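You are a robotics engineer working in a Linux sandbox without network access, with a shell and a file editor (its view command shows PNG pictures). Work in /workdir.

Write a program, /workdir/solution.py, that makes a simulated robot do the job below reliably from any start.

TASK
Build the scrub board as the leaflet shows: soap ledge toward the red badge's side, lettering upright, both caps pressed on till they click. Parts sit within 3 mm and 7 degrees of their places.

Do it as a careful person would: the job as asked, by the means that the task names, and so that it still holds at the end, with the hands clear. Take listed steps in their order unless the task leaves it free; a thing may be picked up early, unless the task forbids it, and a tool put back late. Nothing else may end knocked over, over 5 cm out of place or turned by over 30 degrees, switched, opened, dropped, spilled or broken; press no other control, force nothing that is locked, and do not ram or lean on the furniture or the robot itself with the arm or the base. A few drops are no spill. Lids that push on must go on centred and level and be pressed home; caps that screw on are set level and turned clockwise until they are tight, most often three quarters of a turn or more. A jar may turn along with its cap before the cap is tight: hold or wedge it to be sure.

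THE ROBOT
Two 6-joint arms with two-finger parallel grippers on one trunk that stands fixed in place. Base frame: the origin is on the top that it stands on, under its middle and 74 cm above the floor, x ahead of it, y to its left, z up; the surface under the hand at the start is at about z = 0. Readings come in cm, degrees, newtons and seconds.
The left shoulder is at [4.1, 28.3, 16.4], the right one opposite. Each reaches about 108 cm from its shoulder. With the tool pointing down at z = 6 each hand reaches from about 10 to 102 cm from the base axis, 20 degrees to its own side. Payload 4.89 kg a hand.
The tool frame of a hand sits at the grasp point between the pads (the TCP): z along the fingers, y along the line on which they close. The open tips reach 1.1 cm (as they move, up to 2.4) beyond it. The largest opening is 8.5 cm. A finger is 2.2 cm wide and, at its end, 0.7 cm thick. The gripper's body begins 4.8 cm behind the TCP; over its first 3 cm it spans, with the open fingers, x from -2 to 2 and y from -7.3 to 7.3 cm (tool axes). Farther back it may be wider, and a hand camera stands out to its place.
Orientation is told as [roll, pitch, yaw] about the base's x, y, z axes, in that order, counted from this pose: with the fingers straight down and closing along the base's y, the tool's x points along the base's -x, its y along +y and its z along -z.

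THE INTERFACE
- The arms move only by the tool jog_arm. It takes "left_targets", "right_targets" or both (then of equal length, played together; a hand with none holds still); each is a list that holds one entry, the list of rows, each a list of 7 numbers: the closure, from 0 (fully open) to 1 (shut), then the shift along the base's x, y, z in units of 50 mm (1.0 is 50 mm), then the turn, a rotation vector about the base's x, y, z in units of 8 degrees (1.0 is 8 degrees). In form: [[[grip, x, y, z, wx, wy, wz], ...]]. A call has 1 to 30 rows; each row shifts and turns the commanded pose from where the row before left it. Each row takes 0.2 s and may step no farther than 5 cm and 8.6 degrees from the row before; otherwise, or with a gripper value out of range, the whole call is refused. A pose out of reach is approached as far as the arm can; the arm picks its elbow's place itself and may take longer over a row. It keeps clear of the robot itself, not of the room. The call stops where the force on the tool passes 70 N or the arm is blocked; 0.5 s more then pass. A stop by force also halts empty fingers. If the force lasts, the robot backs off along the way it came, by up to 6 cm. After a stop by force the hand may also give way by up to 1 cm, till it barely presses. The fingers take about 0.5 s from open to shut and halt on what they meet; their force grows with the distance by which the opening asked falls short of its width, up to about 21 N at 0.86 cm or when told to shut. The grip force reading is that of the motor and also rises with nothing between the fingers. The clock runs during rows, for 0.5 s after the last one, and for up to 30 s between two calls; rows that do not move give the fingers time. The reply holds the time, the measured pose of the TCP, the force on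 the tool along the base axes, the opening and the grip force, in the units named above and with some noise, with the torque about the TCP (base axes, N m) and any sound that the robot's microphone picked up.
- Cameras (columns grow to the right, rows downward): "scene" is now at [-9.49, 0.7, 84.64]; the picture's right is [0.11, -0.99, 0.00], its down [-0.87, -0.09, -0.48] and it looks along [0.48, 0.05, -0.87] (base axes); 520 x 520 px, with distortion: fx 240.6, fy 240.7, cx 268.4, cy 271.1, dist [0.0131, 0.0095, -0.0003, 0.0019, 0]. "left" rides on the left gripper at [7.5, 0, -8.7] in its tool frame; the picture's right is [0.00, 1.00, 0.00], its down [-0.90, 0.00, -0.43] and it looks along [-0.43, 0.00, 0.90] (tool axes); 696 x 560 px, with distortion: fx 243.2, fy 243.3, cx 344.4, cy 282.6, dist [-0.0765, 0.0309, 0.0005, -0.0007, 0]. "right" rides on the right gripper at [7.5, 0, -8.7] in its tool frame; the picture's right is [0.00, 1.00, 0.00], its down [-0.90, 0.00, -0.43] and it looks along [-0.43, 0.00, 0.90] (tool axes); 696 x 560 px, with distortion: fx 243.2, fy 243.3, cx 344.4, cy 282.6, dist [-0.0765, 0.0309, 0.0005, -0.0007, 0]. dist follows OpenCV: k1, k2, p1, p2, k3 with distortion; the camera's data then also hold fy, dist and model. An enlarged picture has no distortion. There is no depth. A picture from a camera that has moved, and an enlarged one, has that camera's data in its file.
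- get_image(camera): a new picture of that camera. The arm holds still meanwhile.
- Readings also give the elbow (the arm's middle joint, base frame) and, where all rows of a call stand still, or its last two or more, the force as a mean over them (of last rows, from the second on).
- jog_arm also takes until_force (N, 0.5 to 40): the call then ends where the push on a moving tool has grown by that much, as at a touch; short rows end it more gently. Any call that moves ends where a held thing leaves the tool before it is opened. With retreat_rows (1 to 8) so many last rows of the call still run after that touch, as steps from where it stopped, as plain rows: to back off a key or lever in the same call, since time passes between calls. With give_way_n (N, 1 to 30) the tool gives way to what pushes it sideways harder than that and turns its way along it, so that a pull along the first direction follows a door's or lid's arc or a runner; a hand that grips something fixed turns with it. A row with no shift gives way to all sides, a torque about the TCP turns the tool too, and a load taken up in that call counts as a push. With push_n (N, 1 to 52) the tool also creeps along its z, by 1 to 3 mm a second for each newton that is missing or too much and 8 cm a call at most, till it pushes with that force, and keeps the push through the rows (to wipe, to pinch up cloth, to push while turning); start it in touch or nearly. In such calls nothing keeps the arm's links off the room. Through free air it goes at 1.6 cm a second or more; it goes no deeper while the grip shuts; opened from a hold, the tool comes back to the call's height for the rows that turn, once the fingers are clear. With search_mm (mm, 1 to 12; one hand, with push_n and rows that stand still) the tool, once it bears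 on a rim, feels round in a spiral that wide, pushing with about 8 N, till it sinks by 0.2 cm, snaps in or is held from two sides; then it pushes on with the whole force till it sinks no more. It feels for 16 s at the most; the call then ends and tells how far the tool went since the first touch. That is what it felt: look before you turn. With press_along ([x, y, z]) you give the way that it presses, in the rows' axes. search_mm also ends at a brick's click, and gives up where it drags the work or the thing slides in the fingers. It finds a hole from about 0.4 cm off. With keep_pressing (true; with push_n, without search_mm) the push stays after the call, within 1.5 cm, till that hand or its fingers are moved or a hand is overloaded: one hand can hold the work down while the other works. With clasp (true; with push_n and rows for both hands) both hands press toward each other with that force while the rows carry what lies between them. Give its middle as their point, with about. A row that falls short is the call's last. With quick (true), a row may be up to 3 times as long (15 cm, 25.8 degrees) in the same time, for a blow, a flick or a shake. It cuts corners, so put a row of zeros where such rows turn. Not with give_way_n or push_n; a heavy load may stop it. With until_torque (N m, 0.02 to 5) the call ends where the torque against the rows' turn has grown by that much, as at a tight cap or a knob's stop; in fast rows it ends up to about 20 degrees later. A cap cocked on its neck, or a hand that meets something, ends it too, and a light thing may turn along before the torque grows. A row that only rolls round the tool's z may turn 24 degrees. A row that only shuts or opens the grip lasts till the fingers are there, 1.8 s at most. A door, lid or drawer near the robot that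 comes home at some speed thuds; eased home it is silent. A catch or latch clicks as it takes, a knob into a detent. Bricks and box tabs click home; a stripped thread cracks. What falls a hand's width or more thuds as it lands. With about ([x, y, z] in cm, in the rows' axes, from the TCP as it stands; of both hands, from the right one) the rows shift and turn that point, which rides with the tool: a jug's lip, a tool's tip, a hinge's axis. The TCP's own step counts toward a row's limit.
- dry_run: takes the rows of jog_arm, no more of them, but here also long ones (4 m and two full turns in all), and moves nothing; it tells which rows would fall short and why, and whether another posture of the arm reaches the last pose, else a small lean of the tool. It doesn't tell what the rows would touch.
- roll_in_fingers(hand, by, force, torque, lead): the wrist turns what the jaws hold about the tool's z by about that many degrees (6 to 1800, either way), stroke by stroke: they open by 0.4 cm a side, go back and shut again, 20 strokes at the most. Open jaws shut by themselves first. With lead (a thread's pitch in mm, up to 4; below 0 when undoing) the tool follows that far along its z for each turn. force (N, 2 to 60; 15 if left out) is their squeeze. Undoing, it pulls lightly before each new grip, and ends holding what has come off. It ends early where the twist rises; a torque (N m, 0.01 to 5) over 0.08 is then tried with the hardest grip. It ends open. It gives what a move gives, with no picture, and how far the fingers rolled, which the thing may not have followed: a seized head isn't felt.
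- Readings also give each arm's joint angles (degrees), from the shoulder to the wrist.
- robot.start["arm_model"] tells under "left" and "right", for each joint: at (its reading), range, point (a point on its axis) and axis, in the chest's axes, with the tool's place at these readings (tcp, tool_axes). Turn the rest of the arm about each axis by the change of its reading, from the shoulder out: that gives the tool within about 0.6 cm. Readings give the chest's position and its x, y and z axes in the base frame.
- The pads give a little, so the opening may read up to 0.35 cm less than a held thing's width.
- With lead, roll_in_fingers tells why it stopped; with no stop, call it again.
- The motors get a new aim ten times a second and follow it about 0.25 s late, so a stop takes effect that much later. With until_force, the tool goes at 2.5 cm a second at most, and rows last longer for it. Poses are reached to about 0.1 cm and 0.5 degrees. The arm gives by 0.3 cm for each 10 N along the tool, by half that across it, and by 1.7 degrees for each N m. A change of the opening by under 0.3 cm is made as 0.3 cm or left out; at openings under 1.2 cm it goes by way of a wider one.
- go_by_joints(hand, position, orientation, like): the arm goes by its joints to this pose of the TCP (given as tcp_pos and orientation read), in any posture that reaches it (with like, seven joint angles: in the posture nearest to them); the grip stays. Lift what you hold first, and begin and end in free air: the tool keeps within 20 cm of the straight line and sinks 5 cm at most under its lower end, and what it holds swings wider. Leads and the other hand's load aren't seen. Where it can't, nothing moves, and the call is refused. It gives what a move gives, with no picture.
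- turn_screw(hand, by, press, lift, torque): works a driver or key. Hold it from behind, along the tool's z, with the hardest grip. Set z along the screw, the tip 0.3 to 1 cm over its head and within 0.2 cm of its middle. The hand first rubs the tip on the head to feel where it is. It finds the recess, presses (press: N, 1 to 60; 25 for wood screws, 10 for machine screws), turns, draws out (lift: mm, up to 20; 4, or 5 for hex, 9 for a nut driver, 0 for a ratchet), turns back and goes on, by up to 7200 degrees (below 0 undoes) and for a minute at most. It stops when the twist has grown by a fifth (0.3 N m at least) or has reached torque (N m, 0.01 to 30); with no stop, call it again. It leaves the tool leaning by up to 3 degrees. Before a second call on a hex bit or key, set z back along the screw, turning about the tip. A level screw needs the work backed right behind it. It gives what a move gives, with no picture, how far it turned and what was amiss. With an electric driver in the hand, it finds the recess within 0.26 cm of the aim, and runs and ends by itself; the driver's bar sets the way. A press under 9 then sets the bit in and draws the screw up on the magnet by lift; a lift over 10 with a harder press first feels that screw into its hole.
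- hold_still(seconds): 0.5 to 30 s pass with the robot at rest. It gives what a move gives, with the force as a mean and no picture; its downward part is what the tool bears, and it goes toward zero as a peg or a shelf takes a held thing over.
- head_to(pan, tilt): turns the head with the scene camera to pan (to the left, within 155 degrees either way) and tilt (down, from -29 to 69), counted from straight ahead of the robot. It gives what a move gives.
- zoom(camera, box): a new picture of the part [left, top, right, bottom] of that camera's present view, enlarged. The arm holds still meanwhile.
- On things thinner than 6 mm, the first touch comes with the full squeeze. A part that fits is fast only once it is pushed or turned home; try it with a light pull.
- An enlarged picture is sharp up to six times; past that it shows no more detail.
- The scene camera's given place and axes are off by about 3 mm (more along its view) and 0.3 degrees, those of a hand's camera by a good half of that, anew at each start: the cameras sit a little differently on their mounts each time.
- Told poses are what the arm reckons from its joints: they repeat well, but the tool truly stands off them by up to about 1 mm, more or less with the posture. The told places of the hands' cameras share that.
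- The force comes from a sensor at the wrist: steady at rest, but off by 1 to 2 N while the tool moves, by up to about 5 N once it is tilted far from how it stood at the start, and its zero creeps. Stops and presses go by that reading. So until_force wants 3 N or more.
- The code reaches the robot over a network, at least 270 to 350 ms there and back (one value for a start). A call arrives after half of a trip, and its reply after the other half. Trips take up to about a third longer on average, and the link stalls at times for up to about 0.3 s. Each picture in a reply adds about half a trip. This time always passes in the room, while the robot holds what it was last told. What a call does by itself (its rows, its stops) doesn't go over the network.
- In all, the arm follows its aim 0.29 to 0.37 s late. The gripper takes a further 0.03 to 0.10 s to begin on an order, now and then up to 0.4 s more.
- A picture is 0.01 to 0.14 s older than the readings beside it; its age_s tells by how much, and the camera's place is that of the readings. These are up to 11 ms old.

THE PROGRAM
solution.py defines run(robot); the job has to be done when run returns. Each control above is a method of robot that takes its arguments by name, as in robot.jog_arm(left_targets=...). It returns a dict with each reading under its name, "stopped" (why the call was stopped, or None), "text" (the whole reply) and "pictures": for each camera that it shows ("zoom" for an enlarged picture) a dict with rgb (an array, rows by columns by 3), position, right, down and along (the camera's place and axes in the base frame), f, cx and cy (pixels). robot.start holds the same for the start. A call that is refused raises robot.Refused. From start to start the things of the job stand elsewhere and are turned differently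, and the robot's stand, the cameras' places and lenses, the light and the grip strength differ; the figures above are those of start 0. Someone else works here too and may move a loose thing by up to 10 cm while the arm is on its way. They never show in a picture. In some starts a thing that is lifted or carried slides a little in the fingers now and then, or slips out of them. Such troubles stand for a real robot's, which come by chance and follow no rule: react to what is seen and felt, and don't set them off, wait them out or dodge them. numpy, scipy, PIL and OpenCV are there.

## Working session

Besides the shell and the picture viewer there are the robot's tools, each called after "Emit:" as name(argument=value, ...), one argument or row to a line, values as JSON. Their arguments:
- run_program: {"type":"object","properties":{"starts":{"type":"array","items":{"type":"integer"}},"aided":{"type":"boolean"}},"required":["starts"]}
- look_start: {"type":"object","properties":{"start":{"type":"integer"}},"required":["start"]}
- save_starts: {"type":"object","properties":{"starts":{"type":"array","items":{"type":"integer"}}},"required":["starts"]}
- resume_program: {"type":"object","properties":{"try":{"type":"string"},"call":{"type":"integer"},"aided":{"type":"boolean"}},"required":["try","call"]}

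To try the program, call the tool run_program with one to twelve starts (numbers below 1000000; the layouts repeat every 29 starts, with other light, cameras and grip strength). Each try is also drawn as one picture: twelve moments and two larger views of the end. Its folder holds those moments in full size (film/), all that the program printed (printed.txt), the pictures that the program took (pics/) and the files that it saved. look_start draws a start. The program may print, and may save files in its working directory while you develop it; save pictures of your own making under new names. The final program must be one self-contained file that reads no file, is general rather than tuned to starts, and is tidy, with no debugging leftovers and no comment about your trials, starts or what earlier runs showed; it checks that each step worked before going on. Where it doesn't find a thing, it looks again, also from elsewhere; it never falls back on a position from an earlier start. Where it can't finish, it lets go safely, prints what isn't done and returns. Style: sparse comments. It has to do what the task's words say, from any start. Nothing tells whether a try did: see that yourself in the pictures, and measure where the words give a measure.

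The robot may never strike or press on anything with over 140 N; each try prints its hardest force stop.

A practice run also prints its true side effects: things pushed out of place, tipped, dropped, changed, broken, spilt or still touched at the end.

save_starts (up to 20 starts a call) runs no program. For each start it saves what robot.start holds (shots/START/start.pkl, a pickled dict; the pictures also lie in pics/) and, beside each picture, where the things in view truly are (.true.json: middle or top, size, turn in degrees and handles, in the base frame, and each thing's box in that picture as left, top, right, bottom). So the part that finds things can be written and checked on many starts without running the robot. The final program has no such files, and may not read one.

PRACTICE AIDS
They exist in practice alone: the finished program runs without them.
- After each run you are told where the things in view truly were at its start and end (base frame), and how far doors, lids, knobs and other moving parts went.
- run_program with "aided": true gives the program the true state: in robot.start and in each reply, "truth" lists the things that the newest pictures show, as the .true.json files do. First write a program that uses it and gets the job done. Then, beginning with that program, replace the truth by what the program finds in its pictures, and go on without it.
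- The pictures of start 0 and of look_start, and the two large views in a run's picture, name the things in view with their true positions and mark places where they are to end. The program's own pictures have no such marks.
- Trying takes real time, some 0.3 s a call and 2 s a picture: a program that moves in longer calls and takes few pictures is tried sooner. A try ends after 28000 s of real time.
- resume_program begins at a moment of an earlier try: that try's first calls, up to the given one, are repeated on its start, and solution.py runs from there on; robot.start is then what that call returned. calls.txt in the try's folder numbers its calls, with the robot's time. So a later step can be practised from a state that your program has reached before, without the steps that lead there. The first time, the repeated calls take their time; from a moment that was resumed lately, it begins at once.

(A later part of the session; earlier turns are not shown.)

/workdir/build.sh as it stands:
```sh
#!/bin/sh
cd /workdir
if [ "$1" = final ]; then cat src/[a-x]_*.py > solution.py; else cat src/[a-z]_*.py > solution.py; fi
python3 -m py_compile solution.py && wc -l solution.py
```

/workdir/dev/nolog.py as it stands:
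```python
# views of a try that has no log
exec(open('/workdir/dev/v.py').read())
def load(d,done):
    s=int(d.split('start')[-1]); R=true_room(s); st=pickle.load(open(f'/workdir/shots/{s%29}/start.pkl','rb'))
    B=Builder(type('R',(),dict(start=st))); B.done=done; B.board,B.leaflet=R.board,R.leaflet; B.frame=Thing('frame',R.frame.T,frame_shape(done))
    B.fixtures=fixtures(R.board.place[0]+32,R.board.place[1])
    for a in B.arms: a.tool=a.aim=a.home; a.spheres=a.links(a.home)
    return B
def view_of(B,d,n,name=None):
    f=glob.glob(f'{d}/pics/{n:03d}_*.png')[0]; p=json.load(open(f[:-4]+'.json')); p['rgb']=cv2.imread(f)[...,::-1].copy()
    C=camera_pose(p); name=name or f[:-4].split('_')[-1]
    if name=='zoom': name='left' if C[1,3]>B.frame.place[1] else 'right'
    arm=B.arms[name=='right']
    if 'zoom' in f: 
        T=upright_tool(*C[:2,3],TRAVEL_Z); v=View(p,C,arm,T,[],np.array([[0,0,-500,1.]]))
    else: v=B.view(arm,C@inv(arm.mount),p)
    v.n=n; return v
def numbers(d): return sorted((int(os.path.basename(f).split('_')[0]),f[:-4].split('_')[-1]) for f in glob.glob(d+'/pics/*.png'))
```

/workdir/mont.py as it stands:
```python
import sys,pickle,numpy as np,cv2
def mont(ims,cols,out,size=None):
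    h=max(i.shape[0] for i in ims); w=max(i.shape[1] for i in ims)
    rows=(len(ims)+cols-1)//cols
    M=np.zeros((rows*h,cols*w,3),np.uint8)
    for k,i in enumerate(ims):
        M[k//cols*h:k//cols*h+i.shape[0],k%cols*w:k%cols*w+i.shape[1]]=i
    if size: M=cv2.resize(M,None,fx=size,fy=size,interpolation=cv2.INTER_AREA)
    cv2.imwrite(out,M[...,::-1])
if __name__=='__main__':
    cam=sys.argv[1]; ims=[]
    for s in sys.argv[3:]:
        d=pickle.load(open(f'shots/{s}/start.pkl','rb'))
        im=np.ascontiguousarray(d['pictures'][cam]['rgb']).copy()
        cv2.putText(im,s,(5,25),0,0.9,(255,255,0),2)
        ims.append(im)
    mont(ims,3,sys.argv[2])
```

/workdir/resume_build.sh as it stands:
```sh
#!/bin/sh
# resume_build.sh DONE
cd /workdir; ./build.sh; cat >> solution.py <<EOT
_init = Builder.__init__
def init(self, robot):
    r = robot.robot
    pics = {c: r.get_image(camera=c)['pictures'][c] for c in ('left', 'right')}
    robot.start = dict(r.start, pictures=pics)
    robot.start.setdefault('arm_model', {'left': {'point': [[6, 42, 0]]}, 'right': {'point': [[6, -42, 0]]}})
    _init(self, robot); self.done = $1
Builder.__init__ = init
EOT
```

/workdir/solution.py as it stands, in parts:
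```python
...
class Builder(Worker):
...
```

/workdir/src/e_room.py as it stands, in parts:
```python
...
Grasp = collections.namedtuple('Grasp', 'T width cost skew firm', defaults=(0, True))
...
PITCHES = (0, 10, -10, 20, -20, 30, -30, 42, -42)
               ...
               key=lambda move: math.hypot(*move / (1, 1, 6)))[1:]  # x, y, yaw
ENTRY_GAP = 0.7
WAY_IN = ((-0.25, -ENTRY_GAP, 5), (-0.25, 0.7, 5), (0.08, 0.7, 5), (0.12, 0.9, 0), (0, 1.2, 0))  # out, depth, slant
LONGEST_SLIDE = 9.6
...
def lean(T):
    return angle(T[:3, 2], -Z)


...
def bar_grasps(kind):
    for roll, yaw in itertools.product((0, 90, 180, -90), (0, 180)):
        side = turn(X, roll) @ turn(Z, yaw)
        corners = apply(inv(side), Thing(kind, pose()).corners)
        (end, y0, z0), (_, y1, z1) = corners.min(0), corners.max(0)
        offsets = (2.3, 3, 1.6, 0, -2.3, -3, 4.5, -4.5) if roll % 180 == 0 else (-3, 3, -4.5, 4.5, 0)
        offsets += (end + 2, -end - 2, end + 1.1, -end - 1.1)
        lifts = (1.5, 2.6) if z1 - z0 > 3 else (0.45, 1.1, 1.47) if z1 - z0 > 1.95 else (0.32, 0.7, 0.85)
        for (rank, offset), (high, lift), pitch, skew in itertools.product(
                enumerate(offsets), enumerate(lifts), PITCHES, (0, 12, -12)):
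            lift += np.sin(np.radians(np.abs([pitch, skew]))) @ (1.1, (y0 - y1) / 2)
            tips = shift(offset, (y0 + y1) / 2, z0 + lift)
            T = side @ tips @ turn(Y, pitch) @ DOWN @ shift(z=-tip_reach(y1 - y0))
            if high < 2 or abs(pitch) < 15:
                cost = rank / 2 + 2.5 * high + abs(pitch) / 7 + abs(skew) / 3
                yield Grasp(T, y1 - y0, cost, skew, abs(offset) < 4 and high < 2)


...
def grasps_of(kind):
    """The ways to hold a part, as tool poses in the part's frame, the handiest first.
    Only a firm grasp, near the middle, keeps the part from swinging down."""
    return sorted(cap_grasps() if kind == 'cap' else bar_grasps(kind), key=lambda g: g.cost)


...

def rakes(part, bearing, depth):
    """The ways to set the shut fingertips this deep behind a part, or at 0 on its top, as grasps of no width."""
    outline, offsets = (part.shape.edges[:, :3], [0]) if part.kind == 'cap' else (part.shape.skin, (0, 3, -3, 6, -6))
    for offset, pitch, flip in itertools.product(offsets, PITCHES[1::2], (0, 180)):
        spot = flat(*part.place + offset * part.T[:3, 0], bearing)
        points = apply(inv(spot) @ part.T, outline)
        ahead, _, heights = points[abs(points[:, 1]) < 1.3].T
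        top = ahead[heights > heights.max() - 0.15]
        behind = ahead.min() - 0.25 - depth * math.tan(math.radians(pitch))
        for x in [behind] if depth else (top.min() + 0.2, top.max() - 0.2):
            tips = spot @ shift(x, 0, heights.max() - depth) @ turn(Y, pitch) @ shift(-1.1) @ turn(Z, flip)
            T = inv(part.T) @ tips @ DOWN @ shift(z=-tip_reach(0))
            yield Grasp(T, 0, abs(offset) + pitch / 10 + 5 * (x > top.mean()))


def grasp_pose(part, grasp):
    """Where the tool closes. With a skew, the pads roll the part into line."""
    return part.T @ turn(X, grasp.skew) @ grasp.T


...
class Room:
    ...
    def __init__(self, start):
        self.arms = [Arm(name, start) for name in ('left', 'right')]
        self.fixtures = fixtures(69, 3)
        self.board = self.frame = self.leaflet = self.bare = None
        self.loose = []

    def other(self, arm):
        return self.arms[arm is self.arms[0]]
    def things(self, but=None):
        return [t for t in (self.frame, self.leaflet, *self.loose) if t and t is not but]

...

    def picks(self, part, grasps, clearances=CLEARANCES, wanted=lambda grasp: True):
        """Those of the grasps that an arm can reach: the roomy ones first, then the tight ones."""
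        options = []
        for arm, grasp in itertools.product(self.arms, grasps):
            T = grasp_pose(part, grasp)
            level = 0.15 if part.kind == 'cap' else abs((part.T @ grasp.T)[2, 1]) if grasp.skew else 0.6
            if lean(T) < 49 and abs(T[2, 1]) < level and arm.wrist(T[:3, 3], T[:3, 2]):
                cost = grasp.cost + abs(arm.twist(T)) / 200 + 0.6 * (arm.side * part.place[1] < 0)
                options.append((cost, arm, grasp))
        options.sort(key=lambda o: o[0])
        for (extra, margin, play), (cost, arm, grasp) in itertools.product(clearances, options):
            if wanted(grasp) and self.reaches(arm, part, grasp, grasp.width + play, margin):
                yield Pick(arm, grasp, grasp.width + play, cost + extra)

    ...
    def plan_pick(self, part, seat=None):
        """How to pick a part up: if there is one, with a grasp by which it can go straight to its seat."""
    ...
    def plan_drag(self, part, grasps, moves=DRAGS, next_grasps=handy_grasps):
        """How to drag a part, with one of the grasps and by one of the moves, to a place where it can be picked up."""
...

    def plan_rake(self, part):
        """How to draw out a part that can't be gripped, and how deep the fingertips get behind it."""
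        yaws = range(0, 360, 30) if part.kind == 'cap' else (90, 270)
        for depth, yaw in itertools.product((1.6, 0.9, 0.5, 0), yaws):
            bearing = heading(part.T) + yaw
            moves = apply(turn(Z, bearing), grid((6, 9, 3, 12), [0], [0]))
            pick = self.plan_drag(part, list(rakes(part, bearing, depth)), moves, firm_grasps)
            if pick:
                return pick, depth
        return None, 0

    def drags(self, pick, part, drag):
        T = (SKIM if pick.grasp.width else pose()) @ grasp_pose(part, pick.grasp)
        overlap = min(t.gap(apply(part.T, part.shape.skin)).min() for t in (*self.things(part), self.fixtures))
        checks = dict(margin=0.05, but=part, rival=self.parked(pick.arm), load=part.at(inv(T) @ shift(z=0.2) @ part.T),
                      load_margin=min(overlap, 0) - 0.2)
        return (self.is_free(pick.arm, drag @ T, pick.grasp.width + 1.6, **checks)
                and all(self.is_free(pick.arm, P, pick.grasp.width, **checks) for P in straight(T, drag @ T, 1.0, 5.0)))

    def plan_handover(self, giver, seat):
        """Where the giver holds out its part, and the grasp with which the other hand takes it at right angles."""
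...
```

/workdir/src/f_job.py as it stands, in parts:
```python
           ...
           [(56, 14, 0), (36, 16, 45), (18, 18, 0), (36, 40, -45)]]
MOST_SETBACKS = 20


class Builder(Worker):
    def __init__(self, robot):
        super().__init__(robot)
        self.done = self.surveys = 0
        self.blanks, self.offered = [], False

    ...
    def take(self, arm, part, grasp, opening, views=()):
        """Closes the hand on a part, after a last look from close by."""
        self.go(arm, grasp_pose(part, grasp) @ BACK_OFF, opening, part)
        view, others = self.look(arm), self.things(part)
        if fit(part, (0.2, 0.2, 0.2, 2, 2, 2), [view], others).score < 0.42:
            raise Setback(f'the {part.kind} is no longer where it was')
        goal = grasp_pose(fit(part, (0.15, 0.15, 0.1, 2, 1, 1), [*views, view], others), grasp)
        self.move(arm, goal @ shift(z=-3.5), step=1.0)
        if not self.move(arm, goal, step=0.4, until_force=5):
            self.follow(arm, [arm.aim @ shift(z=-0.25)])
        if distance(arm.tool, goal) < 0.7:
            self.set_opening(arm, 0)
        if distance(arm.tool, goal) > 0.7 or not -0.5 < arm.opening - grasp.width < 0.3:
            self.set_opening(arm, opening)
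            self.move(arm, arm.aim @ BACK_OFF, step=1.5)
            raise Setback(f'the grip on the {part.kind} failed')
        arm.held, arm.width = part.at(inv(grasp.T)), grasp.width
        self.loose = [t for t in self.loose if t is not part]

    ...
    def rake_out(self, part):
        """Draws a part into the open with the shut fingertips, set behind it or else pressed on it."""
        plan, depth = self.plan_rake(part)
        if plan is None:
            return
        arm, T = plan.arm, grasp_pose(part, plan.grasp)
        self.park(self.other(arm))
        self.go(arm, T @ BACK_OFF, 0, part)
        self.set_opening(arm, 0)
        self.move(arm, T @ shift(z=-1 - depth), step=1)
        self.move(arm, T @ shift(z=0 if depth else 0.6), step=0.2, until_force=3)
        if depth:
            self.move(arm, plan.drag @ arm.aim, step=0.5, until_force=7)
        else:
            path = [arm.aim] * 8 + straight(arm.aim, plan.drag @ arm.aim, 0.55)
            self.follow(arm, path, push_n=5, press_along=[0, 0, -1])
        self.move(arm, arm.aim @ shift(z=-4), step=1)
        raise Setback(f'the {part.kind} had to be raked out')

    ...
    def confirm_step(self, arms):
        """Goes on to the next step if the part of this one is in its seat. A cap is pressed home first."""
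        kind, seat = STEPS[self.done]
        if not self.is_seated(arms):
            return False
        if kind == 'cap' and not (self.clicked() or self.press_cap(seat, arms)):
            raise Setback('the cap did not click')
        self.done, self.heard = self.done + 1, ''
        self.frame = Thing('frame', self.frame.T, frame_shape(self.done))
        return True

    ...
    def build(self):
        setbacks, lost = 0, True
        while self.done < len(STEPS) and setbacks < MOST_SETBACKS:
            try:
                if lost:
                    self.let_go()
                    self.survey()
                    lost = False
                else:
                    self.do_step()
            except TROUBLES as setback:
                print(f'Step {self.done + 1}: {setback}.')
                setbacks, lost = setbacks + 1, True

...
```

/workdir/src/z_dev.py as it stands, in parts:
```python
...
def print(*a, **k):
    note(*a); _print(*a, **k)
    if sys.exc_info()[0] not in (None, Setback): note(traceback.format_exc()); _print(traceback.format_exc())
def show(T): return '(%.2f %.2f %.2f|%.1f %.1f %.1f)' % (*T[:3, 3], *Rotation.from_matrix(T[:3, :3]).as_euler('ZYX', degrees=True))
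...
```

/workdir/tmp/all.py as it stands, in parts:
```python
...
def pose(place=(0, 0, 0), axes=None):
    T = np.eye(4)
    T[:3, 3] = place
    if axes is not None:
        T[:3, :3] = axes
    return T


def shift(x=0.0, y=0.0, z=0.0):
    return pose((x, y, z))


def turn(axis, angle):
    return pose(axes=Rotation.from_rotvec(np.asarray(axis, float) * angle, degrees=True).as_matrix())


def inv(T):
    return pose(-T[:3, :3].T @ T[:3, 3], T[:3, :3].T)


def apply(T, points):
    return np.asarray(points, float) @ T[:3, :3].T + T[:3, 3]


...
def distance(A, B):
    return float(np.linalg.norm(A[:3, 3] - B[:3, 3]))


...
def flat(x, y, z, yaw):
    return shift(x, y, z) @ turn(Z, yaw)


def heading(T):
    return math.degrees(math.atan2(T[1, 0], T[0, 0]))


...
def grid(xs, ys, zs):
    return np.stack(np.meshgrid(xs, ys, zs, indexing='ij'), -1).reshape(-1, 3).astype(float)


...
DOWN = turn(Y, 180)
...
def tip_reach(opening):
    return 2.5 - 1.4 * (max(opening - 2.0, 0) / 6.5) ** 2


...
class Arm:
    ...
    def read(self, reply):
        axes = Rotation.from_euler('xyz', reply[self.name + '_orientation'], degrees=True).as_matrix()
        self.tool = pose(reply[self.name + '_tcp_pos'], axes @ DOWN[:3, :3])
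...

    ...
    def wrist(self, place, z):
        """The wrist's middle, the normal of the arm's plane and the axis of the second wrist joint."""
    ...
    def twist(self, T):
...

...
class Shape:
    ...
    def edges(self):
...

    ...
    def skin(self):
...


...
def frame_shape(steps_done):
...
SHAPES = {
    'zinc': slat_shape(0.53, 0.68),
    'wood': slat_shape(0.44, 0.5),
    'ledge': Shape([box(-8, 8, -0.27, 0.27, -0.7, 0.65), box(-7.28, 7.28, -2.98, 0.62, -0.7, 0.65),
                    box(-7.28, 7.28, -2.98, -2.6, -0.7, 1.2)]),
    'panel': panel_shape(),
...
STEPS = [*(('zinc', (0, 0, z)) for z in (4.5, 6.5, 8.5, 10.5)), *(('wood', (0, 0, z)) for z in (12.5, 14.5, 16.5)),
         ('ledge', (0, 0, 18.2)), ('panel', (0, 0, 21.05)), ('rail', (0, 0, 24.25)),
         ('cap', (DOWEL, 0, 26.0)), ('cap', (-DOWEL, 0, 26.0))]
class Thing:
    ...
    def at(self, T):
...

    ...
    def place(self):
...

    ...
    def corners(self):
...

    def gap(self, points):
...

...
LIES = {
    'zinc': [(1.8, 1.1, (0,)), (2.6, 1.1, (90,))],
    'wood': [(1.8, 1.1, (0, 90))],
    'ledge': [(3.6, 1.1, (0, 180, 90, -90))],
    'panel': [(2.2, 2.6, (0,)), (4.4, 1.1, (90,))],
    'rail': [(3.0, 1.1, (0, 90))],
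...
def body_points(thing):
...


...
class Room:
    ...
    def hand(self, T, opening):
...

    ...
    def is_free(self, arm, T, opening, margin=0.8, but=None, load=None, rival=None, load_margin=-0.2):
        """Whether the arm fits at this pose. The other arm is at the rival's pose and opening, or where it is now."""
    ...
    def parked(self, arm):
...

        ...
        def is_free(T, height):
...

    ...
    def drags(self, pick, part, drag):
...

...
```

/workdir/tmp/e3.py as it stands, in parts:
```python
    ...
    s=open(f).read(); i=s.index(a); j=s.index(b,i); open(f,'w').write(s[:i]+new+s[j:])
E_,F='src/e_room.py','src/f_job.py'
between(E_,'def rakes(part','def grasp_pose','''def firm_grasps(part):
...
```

View /workdir/tmp/a.png

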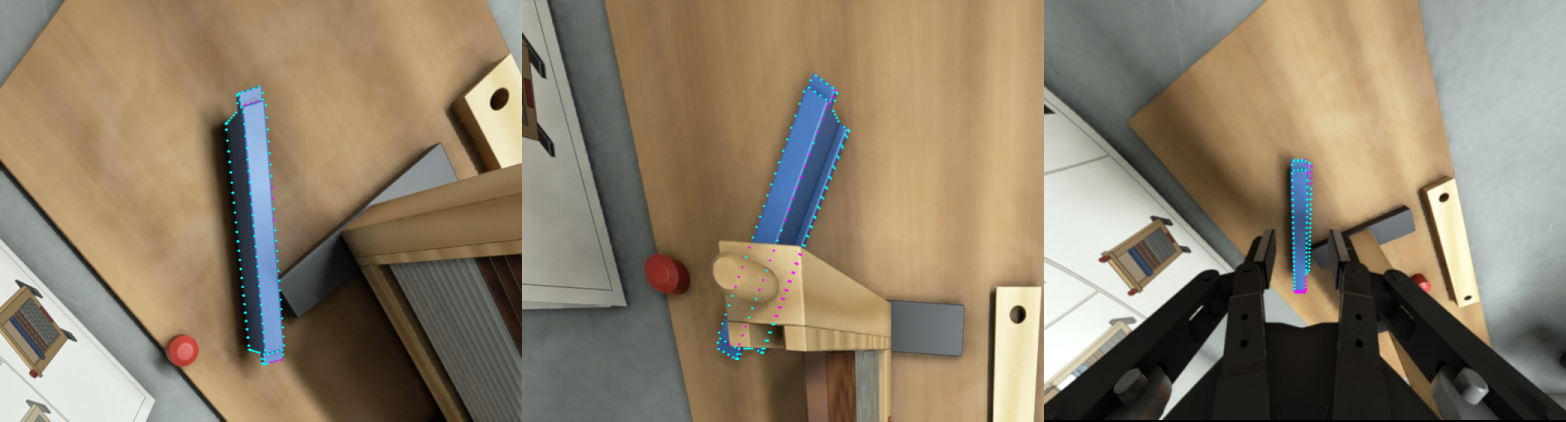

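```bash
cd /workdir && cat > tmp/t2.py <<'E'
exec(open('/workdir/dev/nolog.py').read())
d='/workdir/runs/036_start1042'
ns=numbers(d)
# zooms that follow surveys
out=[];prev=None
for i,(n,k) in enumerate(ns):
    out.append(f'{n}{k[0]}')
print(' '.join(out))
E
python3 tmp/t2.py; awk '{printf "%s%s ", ($3=="s"?substr($4,1,1):"?"), (NR%50==0?"["$1"]":"")}' runs/036_start1041/calls.txt | tr -d ' ' | cut -c300-700
```

```text
0l 0r 0s 4l 6l 9l 11l 15r 18r 20r 23r 26z 29z 33z 36z 38z 42z 44z 48z 50z 54z 56z 59z 61z 64z 66z 69r 75r 77r 81r 82z 84r 85z 92z 96z 98z 101l 106l 109l 113l 115l 118l 120l 122l 124l 126l 129l 132r 134r 136r 138r 141r 143r 145r 147r 151z 153z 156z 158z 162z 164z 166r 172r 174r 177r 178z 180r 181z 188z 192z 194z 196l 202l 209z 211z 214l 219l 221l 224l 225z 228l 229z 235z 237z 240z 242z 244z 248r 253r 262z 264z 266z 268z 270z 272l 278l 285z 287z 291z 293z 295r 300r 309z 311z 313z 315z 317z 321r 326r 334l 337l 339l 341l 343l 345l 347l 349l 352r 354r 356r 359r 361r 363r 365r 367r 369z 371z 375z 377z 387l 389l 391l 393l 395l 397l 399l 401l 404r 406r 408r 410r 412r 414r 416r 419r 421z 423z 426z 428z 438l 440l 442l 444l 446l 448l 450l 452l 456r 458r 460r 462r 464r 466r 468r 470r 472z 474z 478z 480z 489l 491l 493l 496l 498l 500l 502l 504l 507r 509r 511r 513r 515r 517r 519r 521r 523z 525z 529z 531z 540l 542l 544l 546l 549l 551l 553l 555l 558r 560r 562r 564r 566r 568r 570r 572r 574z 577z 580z 582z 591l 593l 595l 598l 600l 602l 604l 606l 609r 611r 613r 615r 617r 619r 621r 623r 625z 627z 630z 632z 642l 644l 646l 648l 650l 652l 654l 656l 659r 661r 663r 665r 667r 669r 671r 674r 676z 678z 681z 683z 692l 694l 697l 699l 701l 703l 705l 707l 710r 712r 714r 716r 718r 720r 722r 724r 726z 728z 731z 733z 743l 745l 747l 749l 751l 753l 755l 757l 760r 762r 764r 766r 768r 770r 772r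 774r 777z 779z 782z 784z 793l 795l 797l 799l 801l 803l 805l 807l 810r 812r 814r 816r 819r 821r 823r 825r 827z 829z 832z 834z 843l 845l 847l 849l 851l 853l 856l 858l 861r 863r 865r 867r 869r 871r 873r 875r 877z 879z 882z 884z 886z 888z 891z 894z 896r 901r 910z 912z 921l 923l 925l 927l 929l 931l 933l 935l 938r 940r 942r 945r 947r 949r 951r 953r 955z 957z 960z 962z 971l 973l 975l 977l 979l 981l 983l 985l 988r 990r 992r 995r 997r 999r 1001r 1003r 1006z 1008z 1011z 1013z 1016z 1018z 1020l 1031z 1033z 1036l 1042l 1044l 1046r 1054r 1057r 1058z 1060r 1061z 1067z 1070z 1072z 1074l 1079l 1081l 1084l 1085z 1087l 1088z 1094z 1096z 1099z 1101l 1106l 1108l 1111l 1112z 1114l 1115z 1121z 1123z 1125z 1127l 1132l 1134l 1137l 1138z 1140l 1141z 1147z 1149z 1151z 1154l 1159l 1161l 1165l 1166z 1168l 1169z 1175z 1178z 1180z 1182r 1187r 1189r 1192r 1193z 1195r 1196z 1202z 1204z 1206z 1208r 1213r 1215r 1218r 1219z 1221r 1222z 1228z 1231z 1233z 1235z 1237l 1243l 1245l 1248l 1249z 1255z 1264z 1266z 1268z 1270r 1275r 1277r 1280r 1281z 1287z
jjzjzjzjgjjjjgjjjgjgjgjgj[300]gjgjgjgjjgjgjgjgjgjgjgjgjjzjzjjzjzjgjjjjjjjjgjgjgj[350]gjgjgjgjgjjgjgjgjgjgjgjgjgjjzjzjjzjzjgjjjjjjjjgjgj[400]gjgjgjgjgjgjjgjgjgjgjgjgjgjgjjzjzjjzjzjgjjjjjjjjgj[450]gjgjgjgjgjgjgjjgjgjgjgjgjgjgjgjjzjzjjzjzjgjjjjjjjj[500]gjgjgjgjgjgjgjgjjgjgjgjgjgjgjgjgjjzjzjjzjzjgjjjjjj[550]jjgjgjgjgjgjgjgjgjjgjgjgjgjgjgjgjgjzjzjgjjjjjjjjgj[600]gjgjgjgjgjgjgjjgjgjgjgjgjgjgjgjzjzjgjjjjj
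```

```bash
cd /workdir && python3 - <<'E'
import cv2,glob,numpy as np
from mont import mont
d='runs/036_start1042/pics/'
ims=[]
for n in (317,321,326,375,377,426,478,529,580,630,731,832,882,894,910,960,1011,1016):
    f=glob.glob(d+'%03d_*.png'%n)[0]; im=cv2.resize(cv2.imread(f)[...,::-1],(400,322)).copy(); cv2.putText(im,str(n),(5,22),0,0.8,(255,255,0),2); ims.append(im)
mont(ims,6,'tmp/a.png',0.75)
E
```

```text
(no output)
```

View /workdir/tmp/a.png

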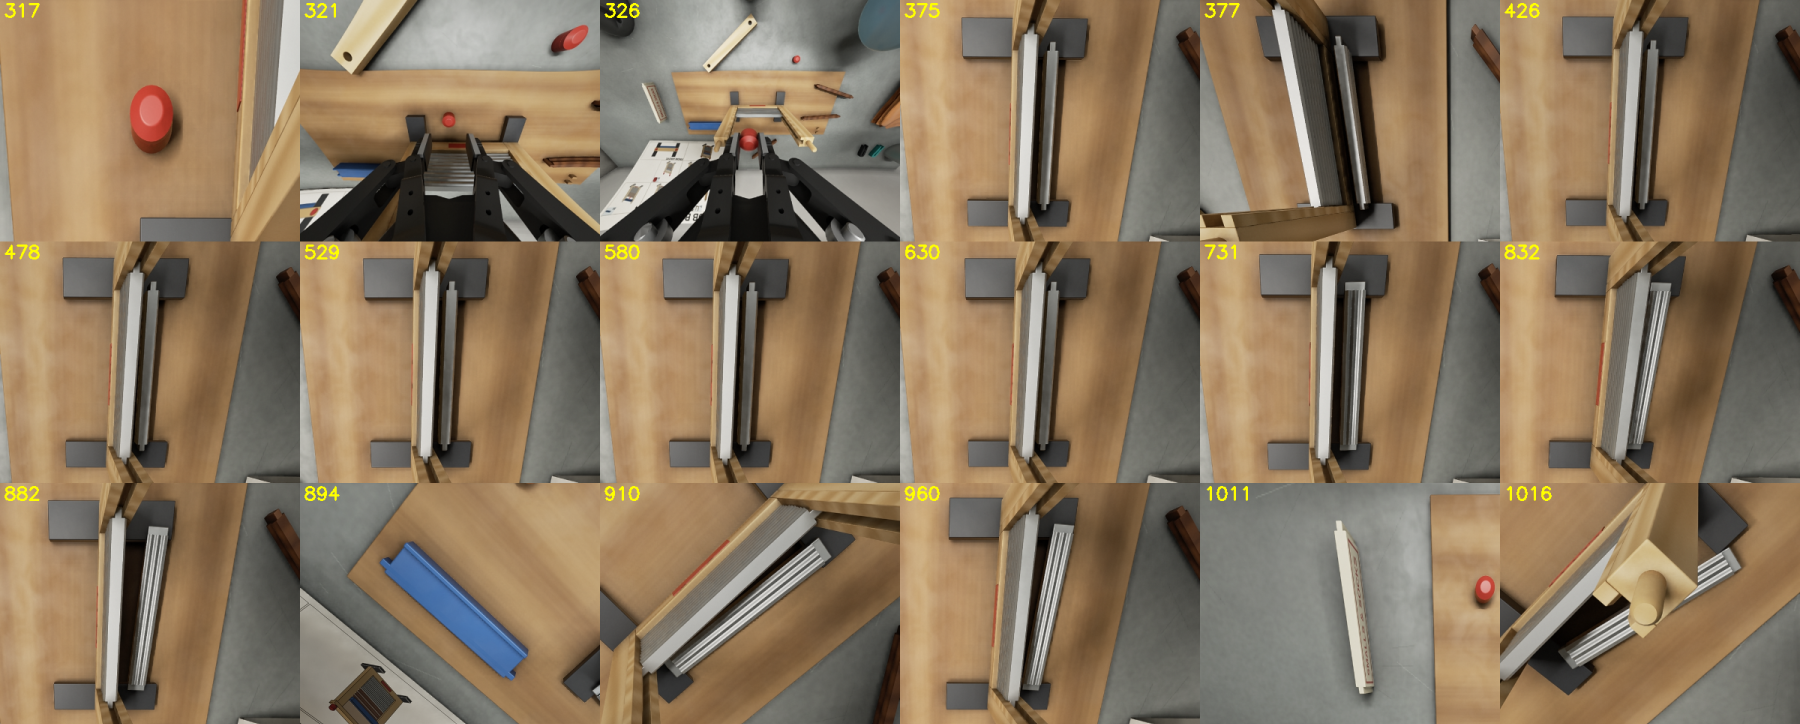

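```bash
cd /workdir && python3 - <<'E'
import re
p='src/e_room.py'; s=open(p).read()
old="""        corners = apply(inv(side), Thing(kind, pose()).corners)
        (end, y0, z0), (_, y1, z1) = corners.min(0), corners.max(0)
"""
new="""        skin = apply(inv(side), SHAPES[kind].skin)
        (end, _, z0), z1 = skin.min(0), skin[:, 2].max()
        y0, y1 = np.percentile(skin[skin[:, 2] > z0 + 0.6, 1], (0, 100))
"""
assert old in s; open(p,'w').write(s.replace(old,new))
E
cat > tmp/t3.py <<'E'
exec(open('/workdir/dev/v.py').read())
for k in LIES: print(k,sorted(set((round(g.width,2),tuple(np.round(g.T[:3,1]).astype(int).tolist()),round(float(g.T[:3,3]@g.T[:3,1]),2)) for g in grasps_of(k) if not g.skew)), len(grasps_of(k)))
E
python3 tmp/t3.py
# map picture numbers to call numbers
python3 - <<'E'
import glob,os
for run,want in (('036_start1042',(122,147,151,326,334,367,369,377,387)),('036_start1041',())):
    d='/workdir/runs/'+run
    calls=[l.split() for l in open(d+'/calls.txt')]
    pc=[c for c in calls if c[3] in('get_image','zoom')]
    ns=sorted((int(os.path.basename(f).split('_')[0])) for f in glob.glob(d+'/pics/*.png'))[3:]
    print(len(pc),len(ns),[(n,c[0],c[1]) for n,c in zip(ns,pc) if n in want])
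E
```

```text
zinc [(np.float64(1.3), (0, -1, 0), 0.0), (np.float64(1.3), (0, 1, 0), 0.0), (np.float64(2.0), (0, 0, -1), 0.0), (np.float64(2.0), (0, 0, 1), -0.0)] 5292
wood [(np.float64(1.3), (0, -1, 0), 0.0), (np.float64(1.3), (0, 1, 0), 0.0), (np.float64(2.0), (0, 0, -1), 0.0), (np.float64(2.0), (0, 0, 1), 0.0)] 5292
ledge [(np.float64(1.35), (0, 0, -1), 0.02), (np.float64(1.35), (0, 0, 1), -0.02), (np.float64(1.9), (0, 0, -1), -0.25), (np.float64(1.9), (0, 0, 1), 0.25), (np.float64(3.6), (0, -1, 0), 1.18), (np.float64(3.6), (0, 1, 0), -1.18)] 4968
panel [(np.float64(1.2), (0, -1, 0), 0.0), (np.float64(1.2), (0, 1, 0), 0.0), (np.float64(4.4), (0, 0, -1), 0.0), (np.float64(4.4), (0, 0, 1), 0.0)] 4860
rail [(np.float64(1.4), (0, 0, -1), 0.0), (np.float64(1.4), (0, 0, 1), -0.0), (np.float64(3.0), (0, -1, 0), 0.0), (np.float64(3.0), (0, 1, 0), 0.0)] 4968
467 467 [(122, '98', '265.6'), (147, '121', '300.7'), (151, '124', '319.3'), (326, '284', '777.7'), (334, '292', '800.6'), (367, '323', '870.1'), (369, '325', '883.1'), (377, '332', '907.9'), (387, '341', '952.7')]
486 486 []
```

```bash
cd /workdir && cat > stop_build.sh <<'E'
#!/bin/sh
# stop_build.sh DONE STOP SETBACKS : resume build that ends after step STOP
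cd /workdir; ./resume_build.sh $1; cat >> solution.py <<EOT
MOST_SETBACKS = $3
_do = Builder.do_step
def do_step(self):
    _do(self)
    if self.done >= $2: raise SystemError('enough')
Builder.do_step = do_step
EOT
E
chmod +x stop_build.sh; ./stop_build.sh 3 4 3; cat dev/calls.py; cat ev.sh
```

```text
1992 solution.py
import pickle,sys,glob,numpy as np
d=sys.argv[1]; d=d if '/' in d else sorted(glob.glob(f'/workdir/runs/*_start{d}'))[-1]
np.set_printoptions(suppress=True)
L=pickle.load(open(d+'/log.pkl','rb'))
for i in range(int(sys.argv[2]),min(len(L),int(sys.argv[3])+1)):
    n,k,r=L[i]; h='left' if 'left_targets' in k or k.get('camera')=='left' else 'right'
    rows=np.array(k.get(h+'_targets',[[[0]*7]])[0])
    print(i,n[:3],h[0],len(rows),'g%.2f'%rows[-1,0],(rows[:,1:4].sum(0)*5).round(2),(rows[:,4:].sum(0)*8).round(1),{a:b for a,b in k.items() if 'targets' not in a and a not in('camera','box')} or '','->',r.get(h+'_tcp_pos'),r.get(h+'_orientation'),'F',r.get(h+'_contact_force'),'w',r.get(h+'_grip_width'),r['stopped'] or '')
if len(sys.argv)>4: print(L[int(sys.argv[4])][2]['text'])
#!/bin/sh
# ev.sh start [before] [after]: log lines round each setback
d=$(ls -d /workdir/runs/*_start$1 | tail -1)
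grep -v -E "^      |lookout" $d/log.txt | grep -B${2:-4} -A${3:-0} -E "^(Step|At the end|Trace)" | sed -E 's/ +/ /g; s/\[ /[/g; s/ \]/]/g; s/-> None //; s/view//g; s/stopped in //; s/\| \[\] //; s/([0-9])\.0([ |)])/\1\2/g; s/-0([ |)])/0\1/g; s/; the commanded.*//' | cut -c1-${W:-170}
```

Emit:
resume_program(
  try="036_start1042",
  call=291,
)

```text
start 1042: the program ran to its end; ended at 1242 s after 146 calls; force stops 0; side effects: none; picture: runs/037_start1042/film.png
truly, at the start (base frame, cm): scrub board frame middle [37.1, 3.0, 14.0], turned -90.0 degrees; zinc slat middle [16.9, 31.5, 1.0], turned -125.0 degrees; zinc slat middle [31.9, -19.2, 1.9], turned -90.0 degrees; zinc slat middle [37.1, 25.2, 1.9], turned -90.0 degrees; zinc slat middle [26.3, -19.2, 1.9], turned -90.0 degrees; wooden slat middle [30.5, 32.2, 1.9], turned 74.0 degrees; wooden slat middle [37.5, -19.2, 1.9], turned -90.0 degrees; wooden slat middle [41.2, 29.9, 1.9], turned 95.0 degrees; soap ledge middle [45.4, -19.2, 1.9], turned -90.0 degrees; head panel middle [46.6, 5.7, 3.1], turned -93.0 degrees; crown rail middle [16.1, -6.9, 1.2], turned -50.0 degrees; dowel cap middle [31.5, 6.0, 2.0], turned -90.0 degrees; dowel cap middle [31.5, 0.0, 2.0], turned -90.0 degrees; scrubber parts board middle [37.1, 3.0, 0.9], turned -90.0 degrees; scrub board leaflet middle [64.4, -30.0, 13.3], turned -90.0 degrees
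truly, at the end (base frame, cm): scrub board frame middle [37.1, 3.0, 14.0], turned -90.0 degrees; zinc slat middle [37.1, 3.0, 9.5], turned -90.0 degrees; zinc slat middle [37.1, 3.0, 7.5], turned -90.0 degrees; zinc slat middle [39.6, 3.1, 3.3], turned -89.0 degrees; zinc slat middle [37.1, 3.0, 5.5], turned -90.0 degrees; wooden slat middle [30.5, 32.2, 1.9], turned 74.0 degrees; wooden slat middle [59.1, 7.0, 1.0], turned 135.0 degrees; wooden slat middle [41.2, 29.9, 1.9], turned 95.0 degrees; soap ledge middle [45.4, -19.2, 1.9], turned -90.0 degrees; head panel middle [35.0, -38.0, 2.2], turned -180.0 degrees; crown rail middle [16.1, -6.9, 1.2], turned -50.0 degrees; dowel cap middle [20.0, 16.0, 1.1], turned -165.0 degrees; dowel cap middle [32.0, -22.9, 2.0], turned -180.0 degrees; folded orange t-shirt middle [35.1, 64.0, 3.1], turned -89.0 degrees; folded orange t-shirt middle [36.1, 64.4, 1.0], turned -91.0 degrees; scrub board leaflet middle [64.4, -30.0, 13.3], turned -90.0 degrees
Step 4: the zinc had to be raked out.
Step 4: the zinc had to be raked out.
Step 4: the zinc had to be raked out.
Not done: zinc, wood, wood, wood, ledge, panel, rail, cap, cap
cpu 142 MB 566
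```

```bash
cd /workdir && grep -v "^      " runs/037_start1042/log.txt | cut -c1-220 | head -40; n=$(grep -m1 plan_rake runs/037_start1042/log.txt | sed -E 's/ *#([0-9]+).*/\1/'); python3 dev/calls.py 1042 $n $((n+7))
```

```text
  #29 study_frame [frame 0.76 (37.07 2.99 0.97|90.0 0.1 -0.0), [view0, view1, view2, view3, view4, view5, view6, view7]] -> None frame 0.00 (37.07 2.99 0.97|-90.0 -0.1 0.0)[[-0.24  0.05  0.06 -0.09  0.03 -0.2 ], [-0.04  
  #34 inspect [panel 0.67 (34.94 -38.07 2.19|0.2 -0.0 -0.2)] -> [panel 0.67 (34.98 -38.04 2.23|0.2 -0.0 -0.6), [view13, view14]] 
  #34 survey [] -> None 
  #39 inspect [zinc 0.82 (39.86 3.10 3.21|90.8 -0.0 -0.0)] -> [zinc 0.77 (39.93 3.11 3.34|90.7 0.0 -0.5), [view15, view16]] 
  #39 plan_rake [zinc 0.77 (39.93 3.11 3.34|90.7 0.0 -0.5)] -> [[left, G[(-0.00 -1.21 3.59|90.0 -42.5 180.0) w0.0 c9.2], 2.00, 9.30, (9.00 0.12 0.00|0.0 0.0 0.0)], 0] 
  #42 t=936 stopped in row 8 (left hand): force | [] | z 6.82 F [-1.3, 0.5, 1.1]
Step 4: the zinc had to be raked out.
  #83 inspect [panel 0.68 (34.94 -38.06 2.22|0.3 0.1 -0.1)] -> [panel 0.72 (34.98 -37.99 2.23|0.1 0.1 0.6), [view33, view34]] 
  #83 survey [] -> None 
  #88 inspect [zinc 0.78 (39.67 3.10 3.33|91.3 -0.0 -0.0)] -> [zinc 0.77 (39.79 3.10 3.32|91.1 -0.0 -0.1), [view35, view36]] 
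  #88 plan_rake [zinc 0.77 (39.79 3.10 3.32|91.1 -0.0 -0.1)] -> [[left, G[(0.00 -1.19 3.59|90.0 -42.1 -180.0) w0.0 c9.2], 2.00, 9.30, (9.00 0.18 0.00|0.0 0.0 0.0)], 0] 
  #91 t=1069 stopped in row 8 (left hand): force | [] | z 6.82 F [-1.1, 0.6, 0.5]
Step 4: the zinc had to be raked out.
  #132 inspect [panel 0.74 (34.98 -38.07 2.16|0.2 -0.0 0.0)] -> [panel 0.68 (35.05 -37.96 2.19|0.2 0.0 0.2), [view53, view54]] 
  #132 survey [] -> None 
  #137 inspect [zinc 0.87 (39.67 3.09 3.18|91.2 -0.0 -0.3)] -> [zinc 0.76 (39.71 3.11 3.32|91.2 0.1 -0.1), [view55, view56]] 
  #137 plan_rake [zinc 0.76 (39.71 3.11 3.32|91.2 0.1 -0.1)] -> [[left, G[(-3.01 -1.19 3.60|90.1 -42.1 179.8) w0.0 c12.2], 2.00, 12.31, (9.00 0.19 0.00|0.0 0.0 0.0)], 0] 
  #140 t=1226 stopped in row 8 (left hand): force | [] | z 6.80 F [-0.7, 0.4, 1.1]
Step 4: the zinc had to be raked out.
Not done: zinc, wood, wood, wood, ledge, panel, rail, cap, cap
cpu 142 MB 566
39 jog l 23 g1.00 [ -7.72   7.42 -22.08] [31.7 42.5 82.7]  -> [45.14, 3.14, 11.39] [0.0, 42.3, 0.8] F [-1.2, 0.7, -0.1] w 0.0 
40 jog l 3 g1.00 [0. 0. 0.] [0. 0. 0.]  -> [45.14, 3.15, 11.42] [0.0, 42.1, 0.8] F [-0.8, 0.6, -0.1] w 0.0 
41 jog l 6 g1.00 [-3.36 -0.03 -3.71] [ 0.  -0.1 -0. ]  -> [41.8, 3.13, 7.66] [0.0, 42.1, 0.8] F [-0.4, 0.9, 0.6] w 0.0 
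42 jog l 8 g1.00 [-1.07 -0.01 -1.19] [ 0. -0. -0.] {'until_force': 3} -> [40.99, 3.16, 6.82] [0.0, 42.1, 0.8] F [-1.3, 0.5, 1.1] w 0.0 stopped in row 8 (left hand): the force on the tool changed by as much as was asked; the commanded pose now lies on the row's line, as far along as the tool got
43 jog l 25 g1.00 [9.   0.12 0.  ] [0. 0. 0.] {'push_n': 5, 'press_along': [0, 0, -1]} -> [50.03, 3.31, 4.7] [0.0, 42.2, 0.8] F [-1.2, 0.7, 0.4] w 0.0 
44 jog l 4 g1.00 [2.69 0.04 2.96] [0. 0. 0.]  -> [52.73, 3.34, 7.67] [0.0, 42.1, 0.8] F [-1.6, 0.8, -0.1] w 0.0 
45 jog l 12 g1.00 [-10.33   0.    25.84] [0. 0. 0.]  -> [42.38, 3.4, 33.53] [0.0, 42.0, 0.8] F [-1.2, 0.8, -0.5] w 0.0 
46 jog l 9 g0.00 [ 4.62 26.65  0.  ] [ -1.3 -42.2  -0.1]  -> [47.05, 30.04, 33.46] [0.3, -0.1, -0.4] F [0.2, -0.5, 0.1] w 8.52 
```

```bash
cd /workdir && cp -r src tmp/src_2 && python3 - <<'E'
p='src/e_room.py'; s=open(p).read()
def rep(old,new):
    global s
    assert s.count(old)==1,(s.count(old),old); s=s.replace(old,new)
a=s.index('def rakes('); b=s.index('def grasp_pose(')
s=s[:a]+'''def rakes(part, bearing, depth, across):
    """The ways to set the shut fingertips this deep behind a part, or else on its top, as grasps of no width."""
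    outline, offsets = (part.shape.edges[:, :3], [0]) if part.kind == 'cap' else (part.shape.skin, (0, 3, -3, 6, -6))
    for offset, pitch, flip in itertools.product(offsets, PITCHES[1::2], (0, 180) if depth else (0, 90, 180, 270)):
        spot = flat(*part.place + offset * part.T[:3, 0], bearing)
        points = apply(inv(spot) @ part.T, outline)
        ahead, _, heights = points[abs(points[:, 1]) < 1.3].T
        top = ahead[heights > heights.max() - 0.15]
        behind = ahead.min() - 0.25 - depth * math.tan(math.radians(pitch))
        corner = spot @ shift(behind if depth else top.min() + across * np.ptp(top), 0, heights.max() - depth)
        tips = corner @ turn(Y, pitch) @ shift(-0.7 if flip % 180 else -1.1) @ turn(Z, flip)
        yield Grasp(inv(part.T) @ tips @ DOWN @ shift(z=-tip_reach(0)), 0, abs(offset) + pitch / 10)


'''+s[b:]
rep("ENTRY_GAP = 0.7\n","RAKES = ((1.6, 0), (0.9, 0), (0.5, 0), (0, 0.15), (0, 0.45), (0, 0.8))  # depth behind a part, share across its top\nENTRY_GAP = 0.7\n")
rep("""        for depth, yaw in itertools.product((1.6, 0.9, 0.5, 0), yaws):""","""        for (depth, across), yaw in itertools.product(RAKES, yaws):""")
rep("list(rakes(part, bearing, depth))","list(rakes(part, bearing, depth, across))")
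rep("""            level = 0.15 if part.kind == 'cap' else abs((part.T @ grasp.T)[2, 1]) if grasp.skew else 0.6
            if lean(T) < 49 and abs(T[2, 1]) < level and arm.wrist(T[:3, 3], T[:3, 2]):
                cost = grasp.cost + abs(arm.twist(T)) / 200 + 0.6 * (arm.side * part.place[1] < 0)
                options.append((cost, arm, grasp))
""","""            level = 0.15 if part.kind == 'cap' else abs((part.T @ grasp.T)[2, 1]) if grasp.skew else 0.6
            if lean(T) < 49 and (abs(T[2, 1]) < level or not grasp.width) and arm.wrist(T[:3, 3], T[:3, 2]):
                cost = grasp.cost + abs(arm.twist(T)) / 200 + 0.6 * (arm.side * part.place[1] < 0)
                options.append((cost + 2 * self.times_tried(T), arm, grasp))
""")
rep("""    def picks(self, part""","""    def times_tried(self, T):
        return sum(np.abs((T - P) * (8, 8, 8, 1)).max() < 2 for P in self.tried)

    def picks(self, part""")
rep("        self.loose = []\n\n    def other","        self.loose, self.tried = [], []\n\n    def other")
open(p,'w').write(s)
p='src/f_job.py'; s=open(p).read()
rep("""        if distance(arm.tool, goal) > 0.7 or not -0.5 < arm.opening - grasp.width < 0.3:
""","""        narrowest = grasp.width - 0.5 if grasp.firm and self.times_tried(goal) < 2 else 0.5
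        if distance(arm.tool, goal) > 0.7 or not narrowest < arm.opening < grasp.width + 0.3:
            self.tried.append(goal)
""")
rep("arm.held, arm.width = part.at(inv(grasp.T)), grasp.width\n","arm.held, arm.width = part.at(inv(grasp.T)), min(grasp.width, arm.opening + 0.35)\n")
rep("""        arm, T = plan.arm, grasp_pose(part, plan.grasp)
""","""        arm, T = plan.arm, grasp_pose(part, plan.grasp)
        self.tried.append(T)
""")
rep("""        self.done, self.heard = self.done + 1, ''
""","""        self.done, self.heard, self.tried, self.setbacks = self.done + 1, '', [], 0
""")
rep("self.done = self.surveys = 0","self.done = self.surveys = self.setbacks = 0")
rep("""        setbacks, lost = 0, True
        while self.done < len(STEPS) and setbacks < MOST_SETBACKS:""","""        lost = True
        while self.done < len(STEPS) and self.setbacks < MOST_SETBACKS:""")
rep("setbacks, lost = setbacks + 1, True","self.setbacks, lost = self.setbacks + 1, True")
rep("MOST_SETBACKS = 20\n","MOST_SETBACKS = 20  # in one step\n")
open(p,'w').write(s)
E
cat > tmp/t4.py <<'E'
exec(open('/workdir/dev/nolog.py').read())
B=load('x_start1042',0); F=B.frame.T
def job(a):
    done,side,y,roll=a
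    B.frame=Thing('frame',F,frame_shape(done))
    part=Thing('zinc',F@shift(0,side*y,1.25+(1 if roll==0 else 0.55))@turn(X,roll)); B.loose=[part]
    t=time.time()
    if B.plan_pick(part): return 'pick'
    if B.plan_drag(part,grasps_of('zinc')): return 'drag'
    p,d=B.plan_rake(part)
    if not p: return '-'
    T=grasp_pose(part,p.grasp)
    return ('h%.1f'%d if d else 'p')+('r' if abs(T[2,1])>0.1 else '')+'%d'%round(lean(T))
import multiprocessing as mp
ys={0:(1.9,2.3,2.7,3.2,3.8,4.5),90:(2.25,2.7,3.2,3.8,4.5,5.2)}
with mp.Pool(2) as P:
  for roll in (0,90):
    print('roll',roll,ys[roll])
    for side in (1,-1):
      for done in (1,3,6):
        print('side',side,'done',done,P.map(job,[(done,side,y,roll) for y in ys[roll]],1),flush=True)
E
timeout 560 python3 tmp/t4.py
```

```text
roll 0 (1.9, 2.3, 2.7, 3.2, 3.8, 4.5)
side 1 done 1 ['-', '-', '-', 'p30', 'h0.530', 'p20']
side 1 done 3 ['-', '-', '-', 'p30', 'h0.530', 'p20']
side 1 done 6 ['-', '-', '-', 'p30', 'h0.530', 'p20']
side -1 done 1 ['pr42', 'pr42', 'pr42', 'p30', 'pick', 'pick']
side -1 done 3 ['pr42', 'pr42', 'pr42', 'p30', 'h0.530', 'h0.942']
side -1 done 6 ['pr42', 'pr42', 'pr42', 'p30', 'h0.530', 'h0.942']
roll 90 (2.25, 2.7, 3.2, 3.8, 4.5, 5.2)
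side 1 done 1 ['-', 'pr30', '-', 'p20', 'p20', 'h1.620']
side 1 done 3 ['-', 'pr30', '-', 'p20', 'p20', 'h1.620']
```

```bash
cd /workdir && cat > tmp/t5.py <<'E'
exec(open('/workdir/dev/nolog.py').read())
B=load('x_start1042',0); F=B.frame.T
B.frame=Thing('frame',F,frame_shape(3))
for side in (1,-1):
  part=Thing('zinc',F@shift(0,side*2.7,2.25)); B.loose=[part]
  bearing=heading(part.T)+90*side
  for depth,across in RAKES[3:]:
    t=time.time()
    gs=list(rakes(part,bearing,depth,across))
    ps=list(itertools.islice(B.picks(part,gs),12))
    drag=shift(*apply(turn(Z,bearing),6*X))
    print(side,across,[(p.arm.name[0],round(lean(grasp_pose(part,p.grasp))),round(grasp_pose(part,p.grasp)[2,1],1),round(p.cost,1),B.drags(p,part,drag)) for p in ps][:6],round(time.time()-t,1))
part=Thing('zinc',F@shift(0,2.7,2.25)); B.loose=[part]
for g in list(rakes(part,heading(part.T)+90,0,0.45))[12:16]:
    T=grasp_pose(part,g); pts=apply(T,B.hand(T,2).shape.skin); p0=apply(T,B.hand(T,0).shape.skin); p9=apply(T,B.hand(T,0.9).shape.skin)
    print(show(T),[(a.twist(T) and round(a.twist(T)),B.is_free(a,T,0.9,0.05,but=part,rival=B.parked(a))) for a in B.arms],B.frame.gap(pts).min(),B.frame.gap(p9).min(),B.frame.gap(p0).min())
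E
python3 tmp/t5.py 2>&1 | sed 's/np.float64//g'
```

```text
1 0.15 [('l', 42, (-0.7), (12.6), True), ('l', 42, (0.7), (12.7), True), ('r', 42, (0.7), (13.1), True), ('r', 42, (-0.7), (13.4), True), ('l', 42, (-0.7), (15.5), True), ('l', 42, (-0.7), (15.6), True)] 2.1
1 0.45 [('l', 42, (0.0), (7.3), True), ('l', 42, (-0.7), (7.6), False), ('l', 42, (0.7), (7.7), False), ('r', 42, (0.0), (7.9), True), ('l', 42, (0.0), (8.0), True), ('r', 42, (0.7), (8.1), False)] 1.3
1 0.8 [('l', 42, (0.0), (4.3), False), ('r', 42, (0.0), (4.9), False), ('l', 42, (0.0), (5.0), False), ('r', 42, (0.0), (5.6), False), ('l', 42, (0.0), (7.3), False), ('l', 42, (0.0), (7.3), False)] 0.8
-1 0.15 [('l', 42, (0.7), (12.4), True), ('l', 42, (-0.7), (12.9), True), ('r', 42, (-0.7), (13.0), True), ('r', 42, (0.7), (13.5), True), ('l', 42, (0.7), (15.4), True), ('l', 42, (0.7), (15.4), True)] 1.9
-1 0.45 [('l', 42, (0.7), (7.4), True), ('l', 42, (0.0), (7.4), True), ('l', 42, (0.0), (7.9), True), ('l', 42, (-0.7), (7.9), True), ('r', 42, (-0.7), (8.0), True), ('r', 42, (0.0), (8.1), True)] 1.5
-1 0.8 [('l', 42, (0.0), (4.4), True), ('l', 42, (0.0), (4.9), True), ('r', 42, (0.0), (5.1), True), ('r', 42, (0.0), (5.4), True), ('l', 42, (0.0), (7.4), True), ('l', 42, (0.0), (7.4), True)] 1.0
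(40.60 3.00 6.74) ypr [-180.  -42. -180.] [(19, True), (-23, True)] 0.36208138394973444 0.36208138394973444 0.36208138394973444
(40.90 3.00 6.48) ypr [-90.   0. 138.] [(109, True), (67, True)] 0.20542564197867863 0.5982699760083693 0.7981177861973712
(40.60 3.00 6.74) ypr [  0.  42. 180.] [(-161, True), (157, True)] 0.36208138394973444 0.36208138394973444 0.36208138394973444
(40.90 3.00 6.48) ypr [  90.    0. -138.] [(-71, True), (-113, True)] 0.20542564197867863 0.5982699760083693 0.7981177861973712
```

```bash
cd /workdir && python3 - <<'E'
p='src/e_room.py'; s=open(p).read()
a=s.index('    def plan_rake('); b=s.index('    def drags(')
s=s[:a]+'''    def plan_rake(self, part):
        """How to draw out a part that can't be gripped, and how deep the fingertips get behind it.
        Where no rake frees it at once, a short one will do that leaves more room over it."""
        def room(step):
            return min(t.gap(body_points(part) + step + 3 * Z).min() for t in (*self.things(part), self.fixtures))

        yaws = range(0, 360, 30) if part.kind == 'cap' else (90, 270)
        for (depth, across), yaw in itertools.product(RAKES, yaws):
            bearing = heading(part.T) + yaw
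            ways = list(rakes(part, bearing, depth, across))
            moves = apply(turn(Z, bearing), grid((6, 9, 12, 3.5), [0], [0]))
            pick, short = self.plan_drag(part, ways, moves, firm_grasps), shift(*moves[-1])
            if pick is None and room(0) + 1.5 < min(room(moves[-1]), 7):
                picks = itertools.islice(self.picks(part, ways), 12)
                pick = next((p._replace(drag=short) for p in picks if self.drags(p, part, short)), None)
            if pick:
                return pick, depth
        return None, 0

'''+s[b:]
open(p,'w').write(s)
E
./stop_build.sh 3 4 5
```

```text
2006 solution.py
```

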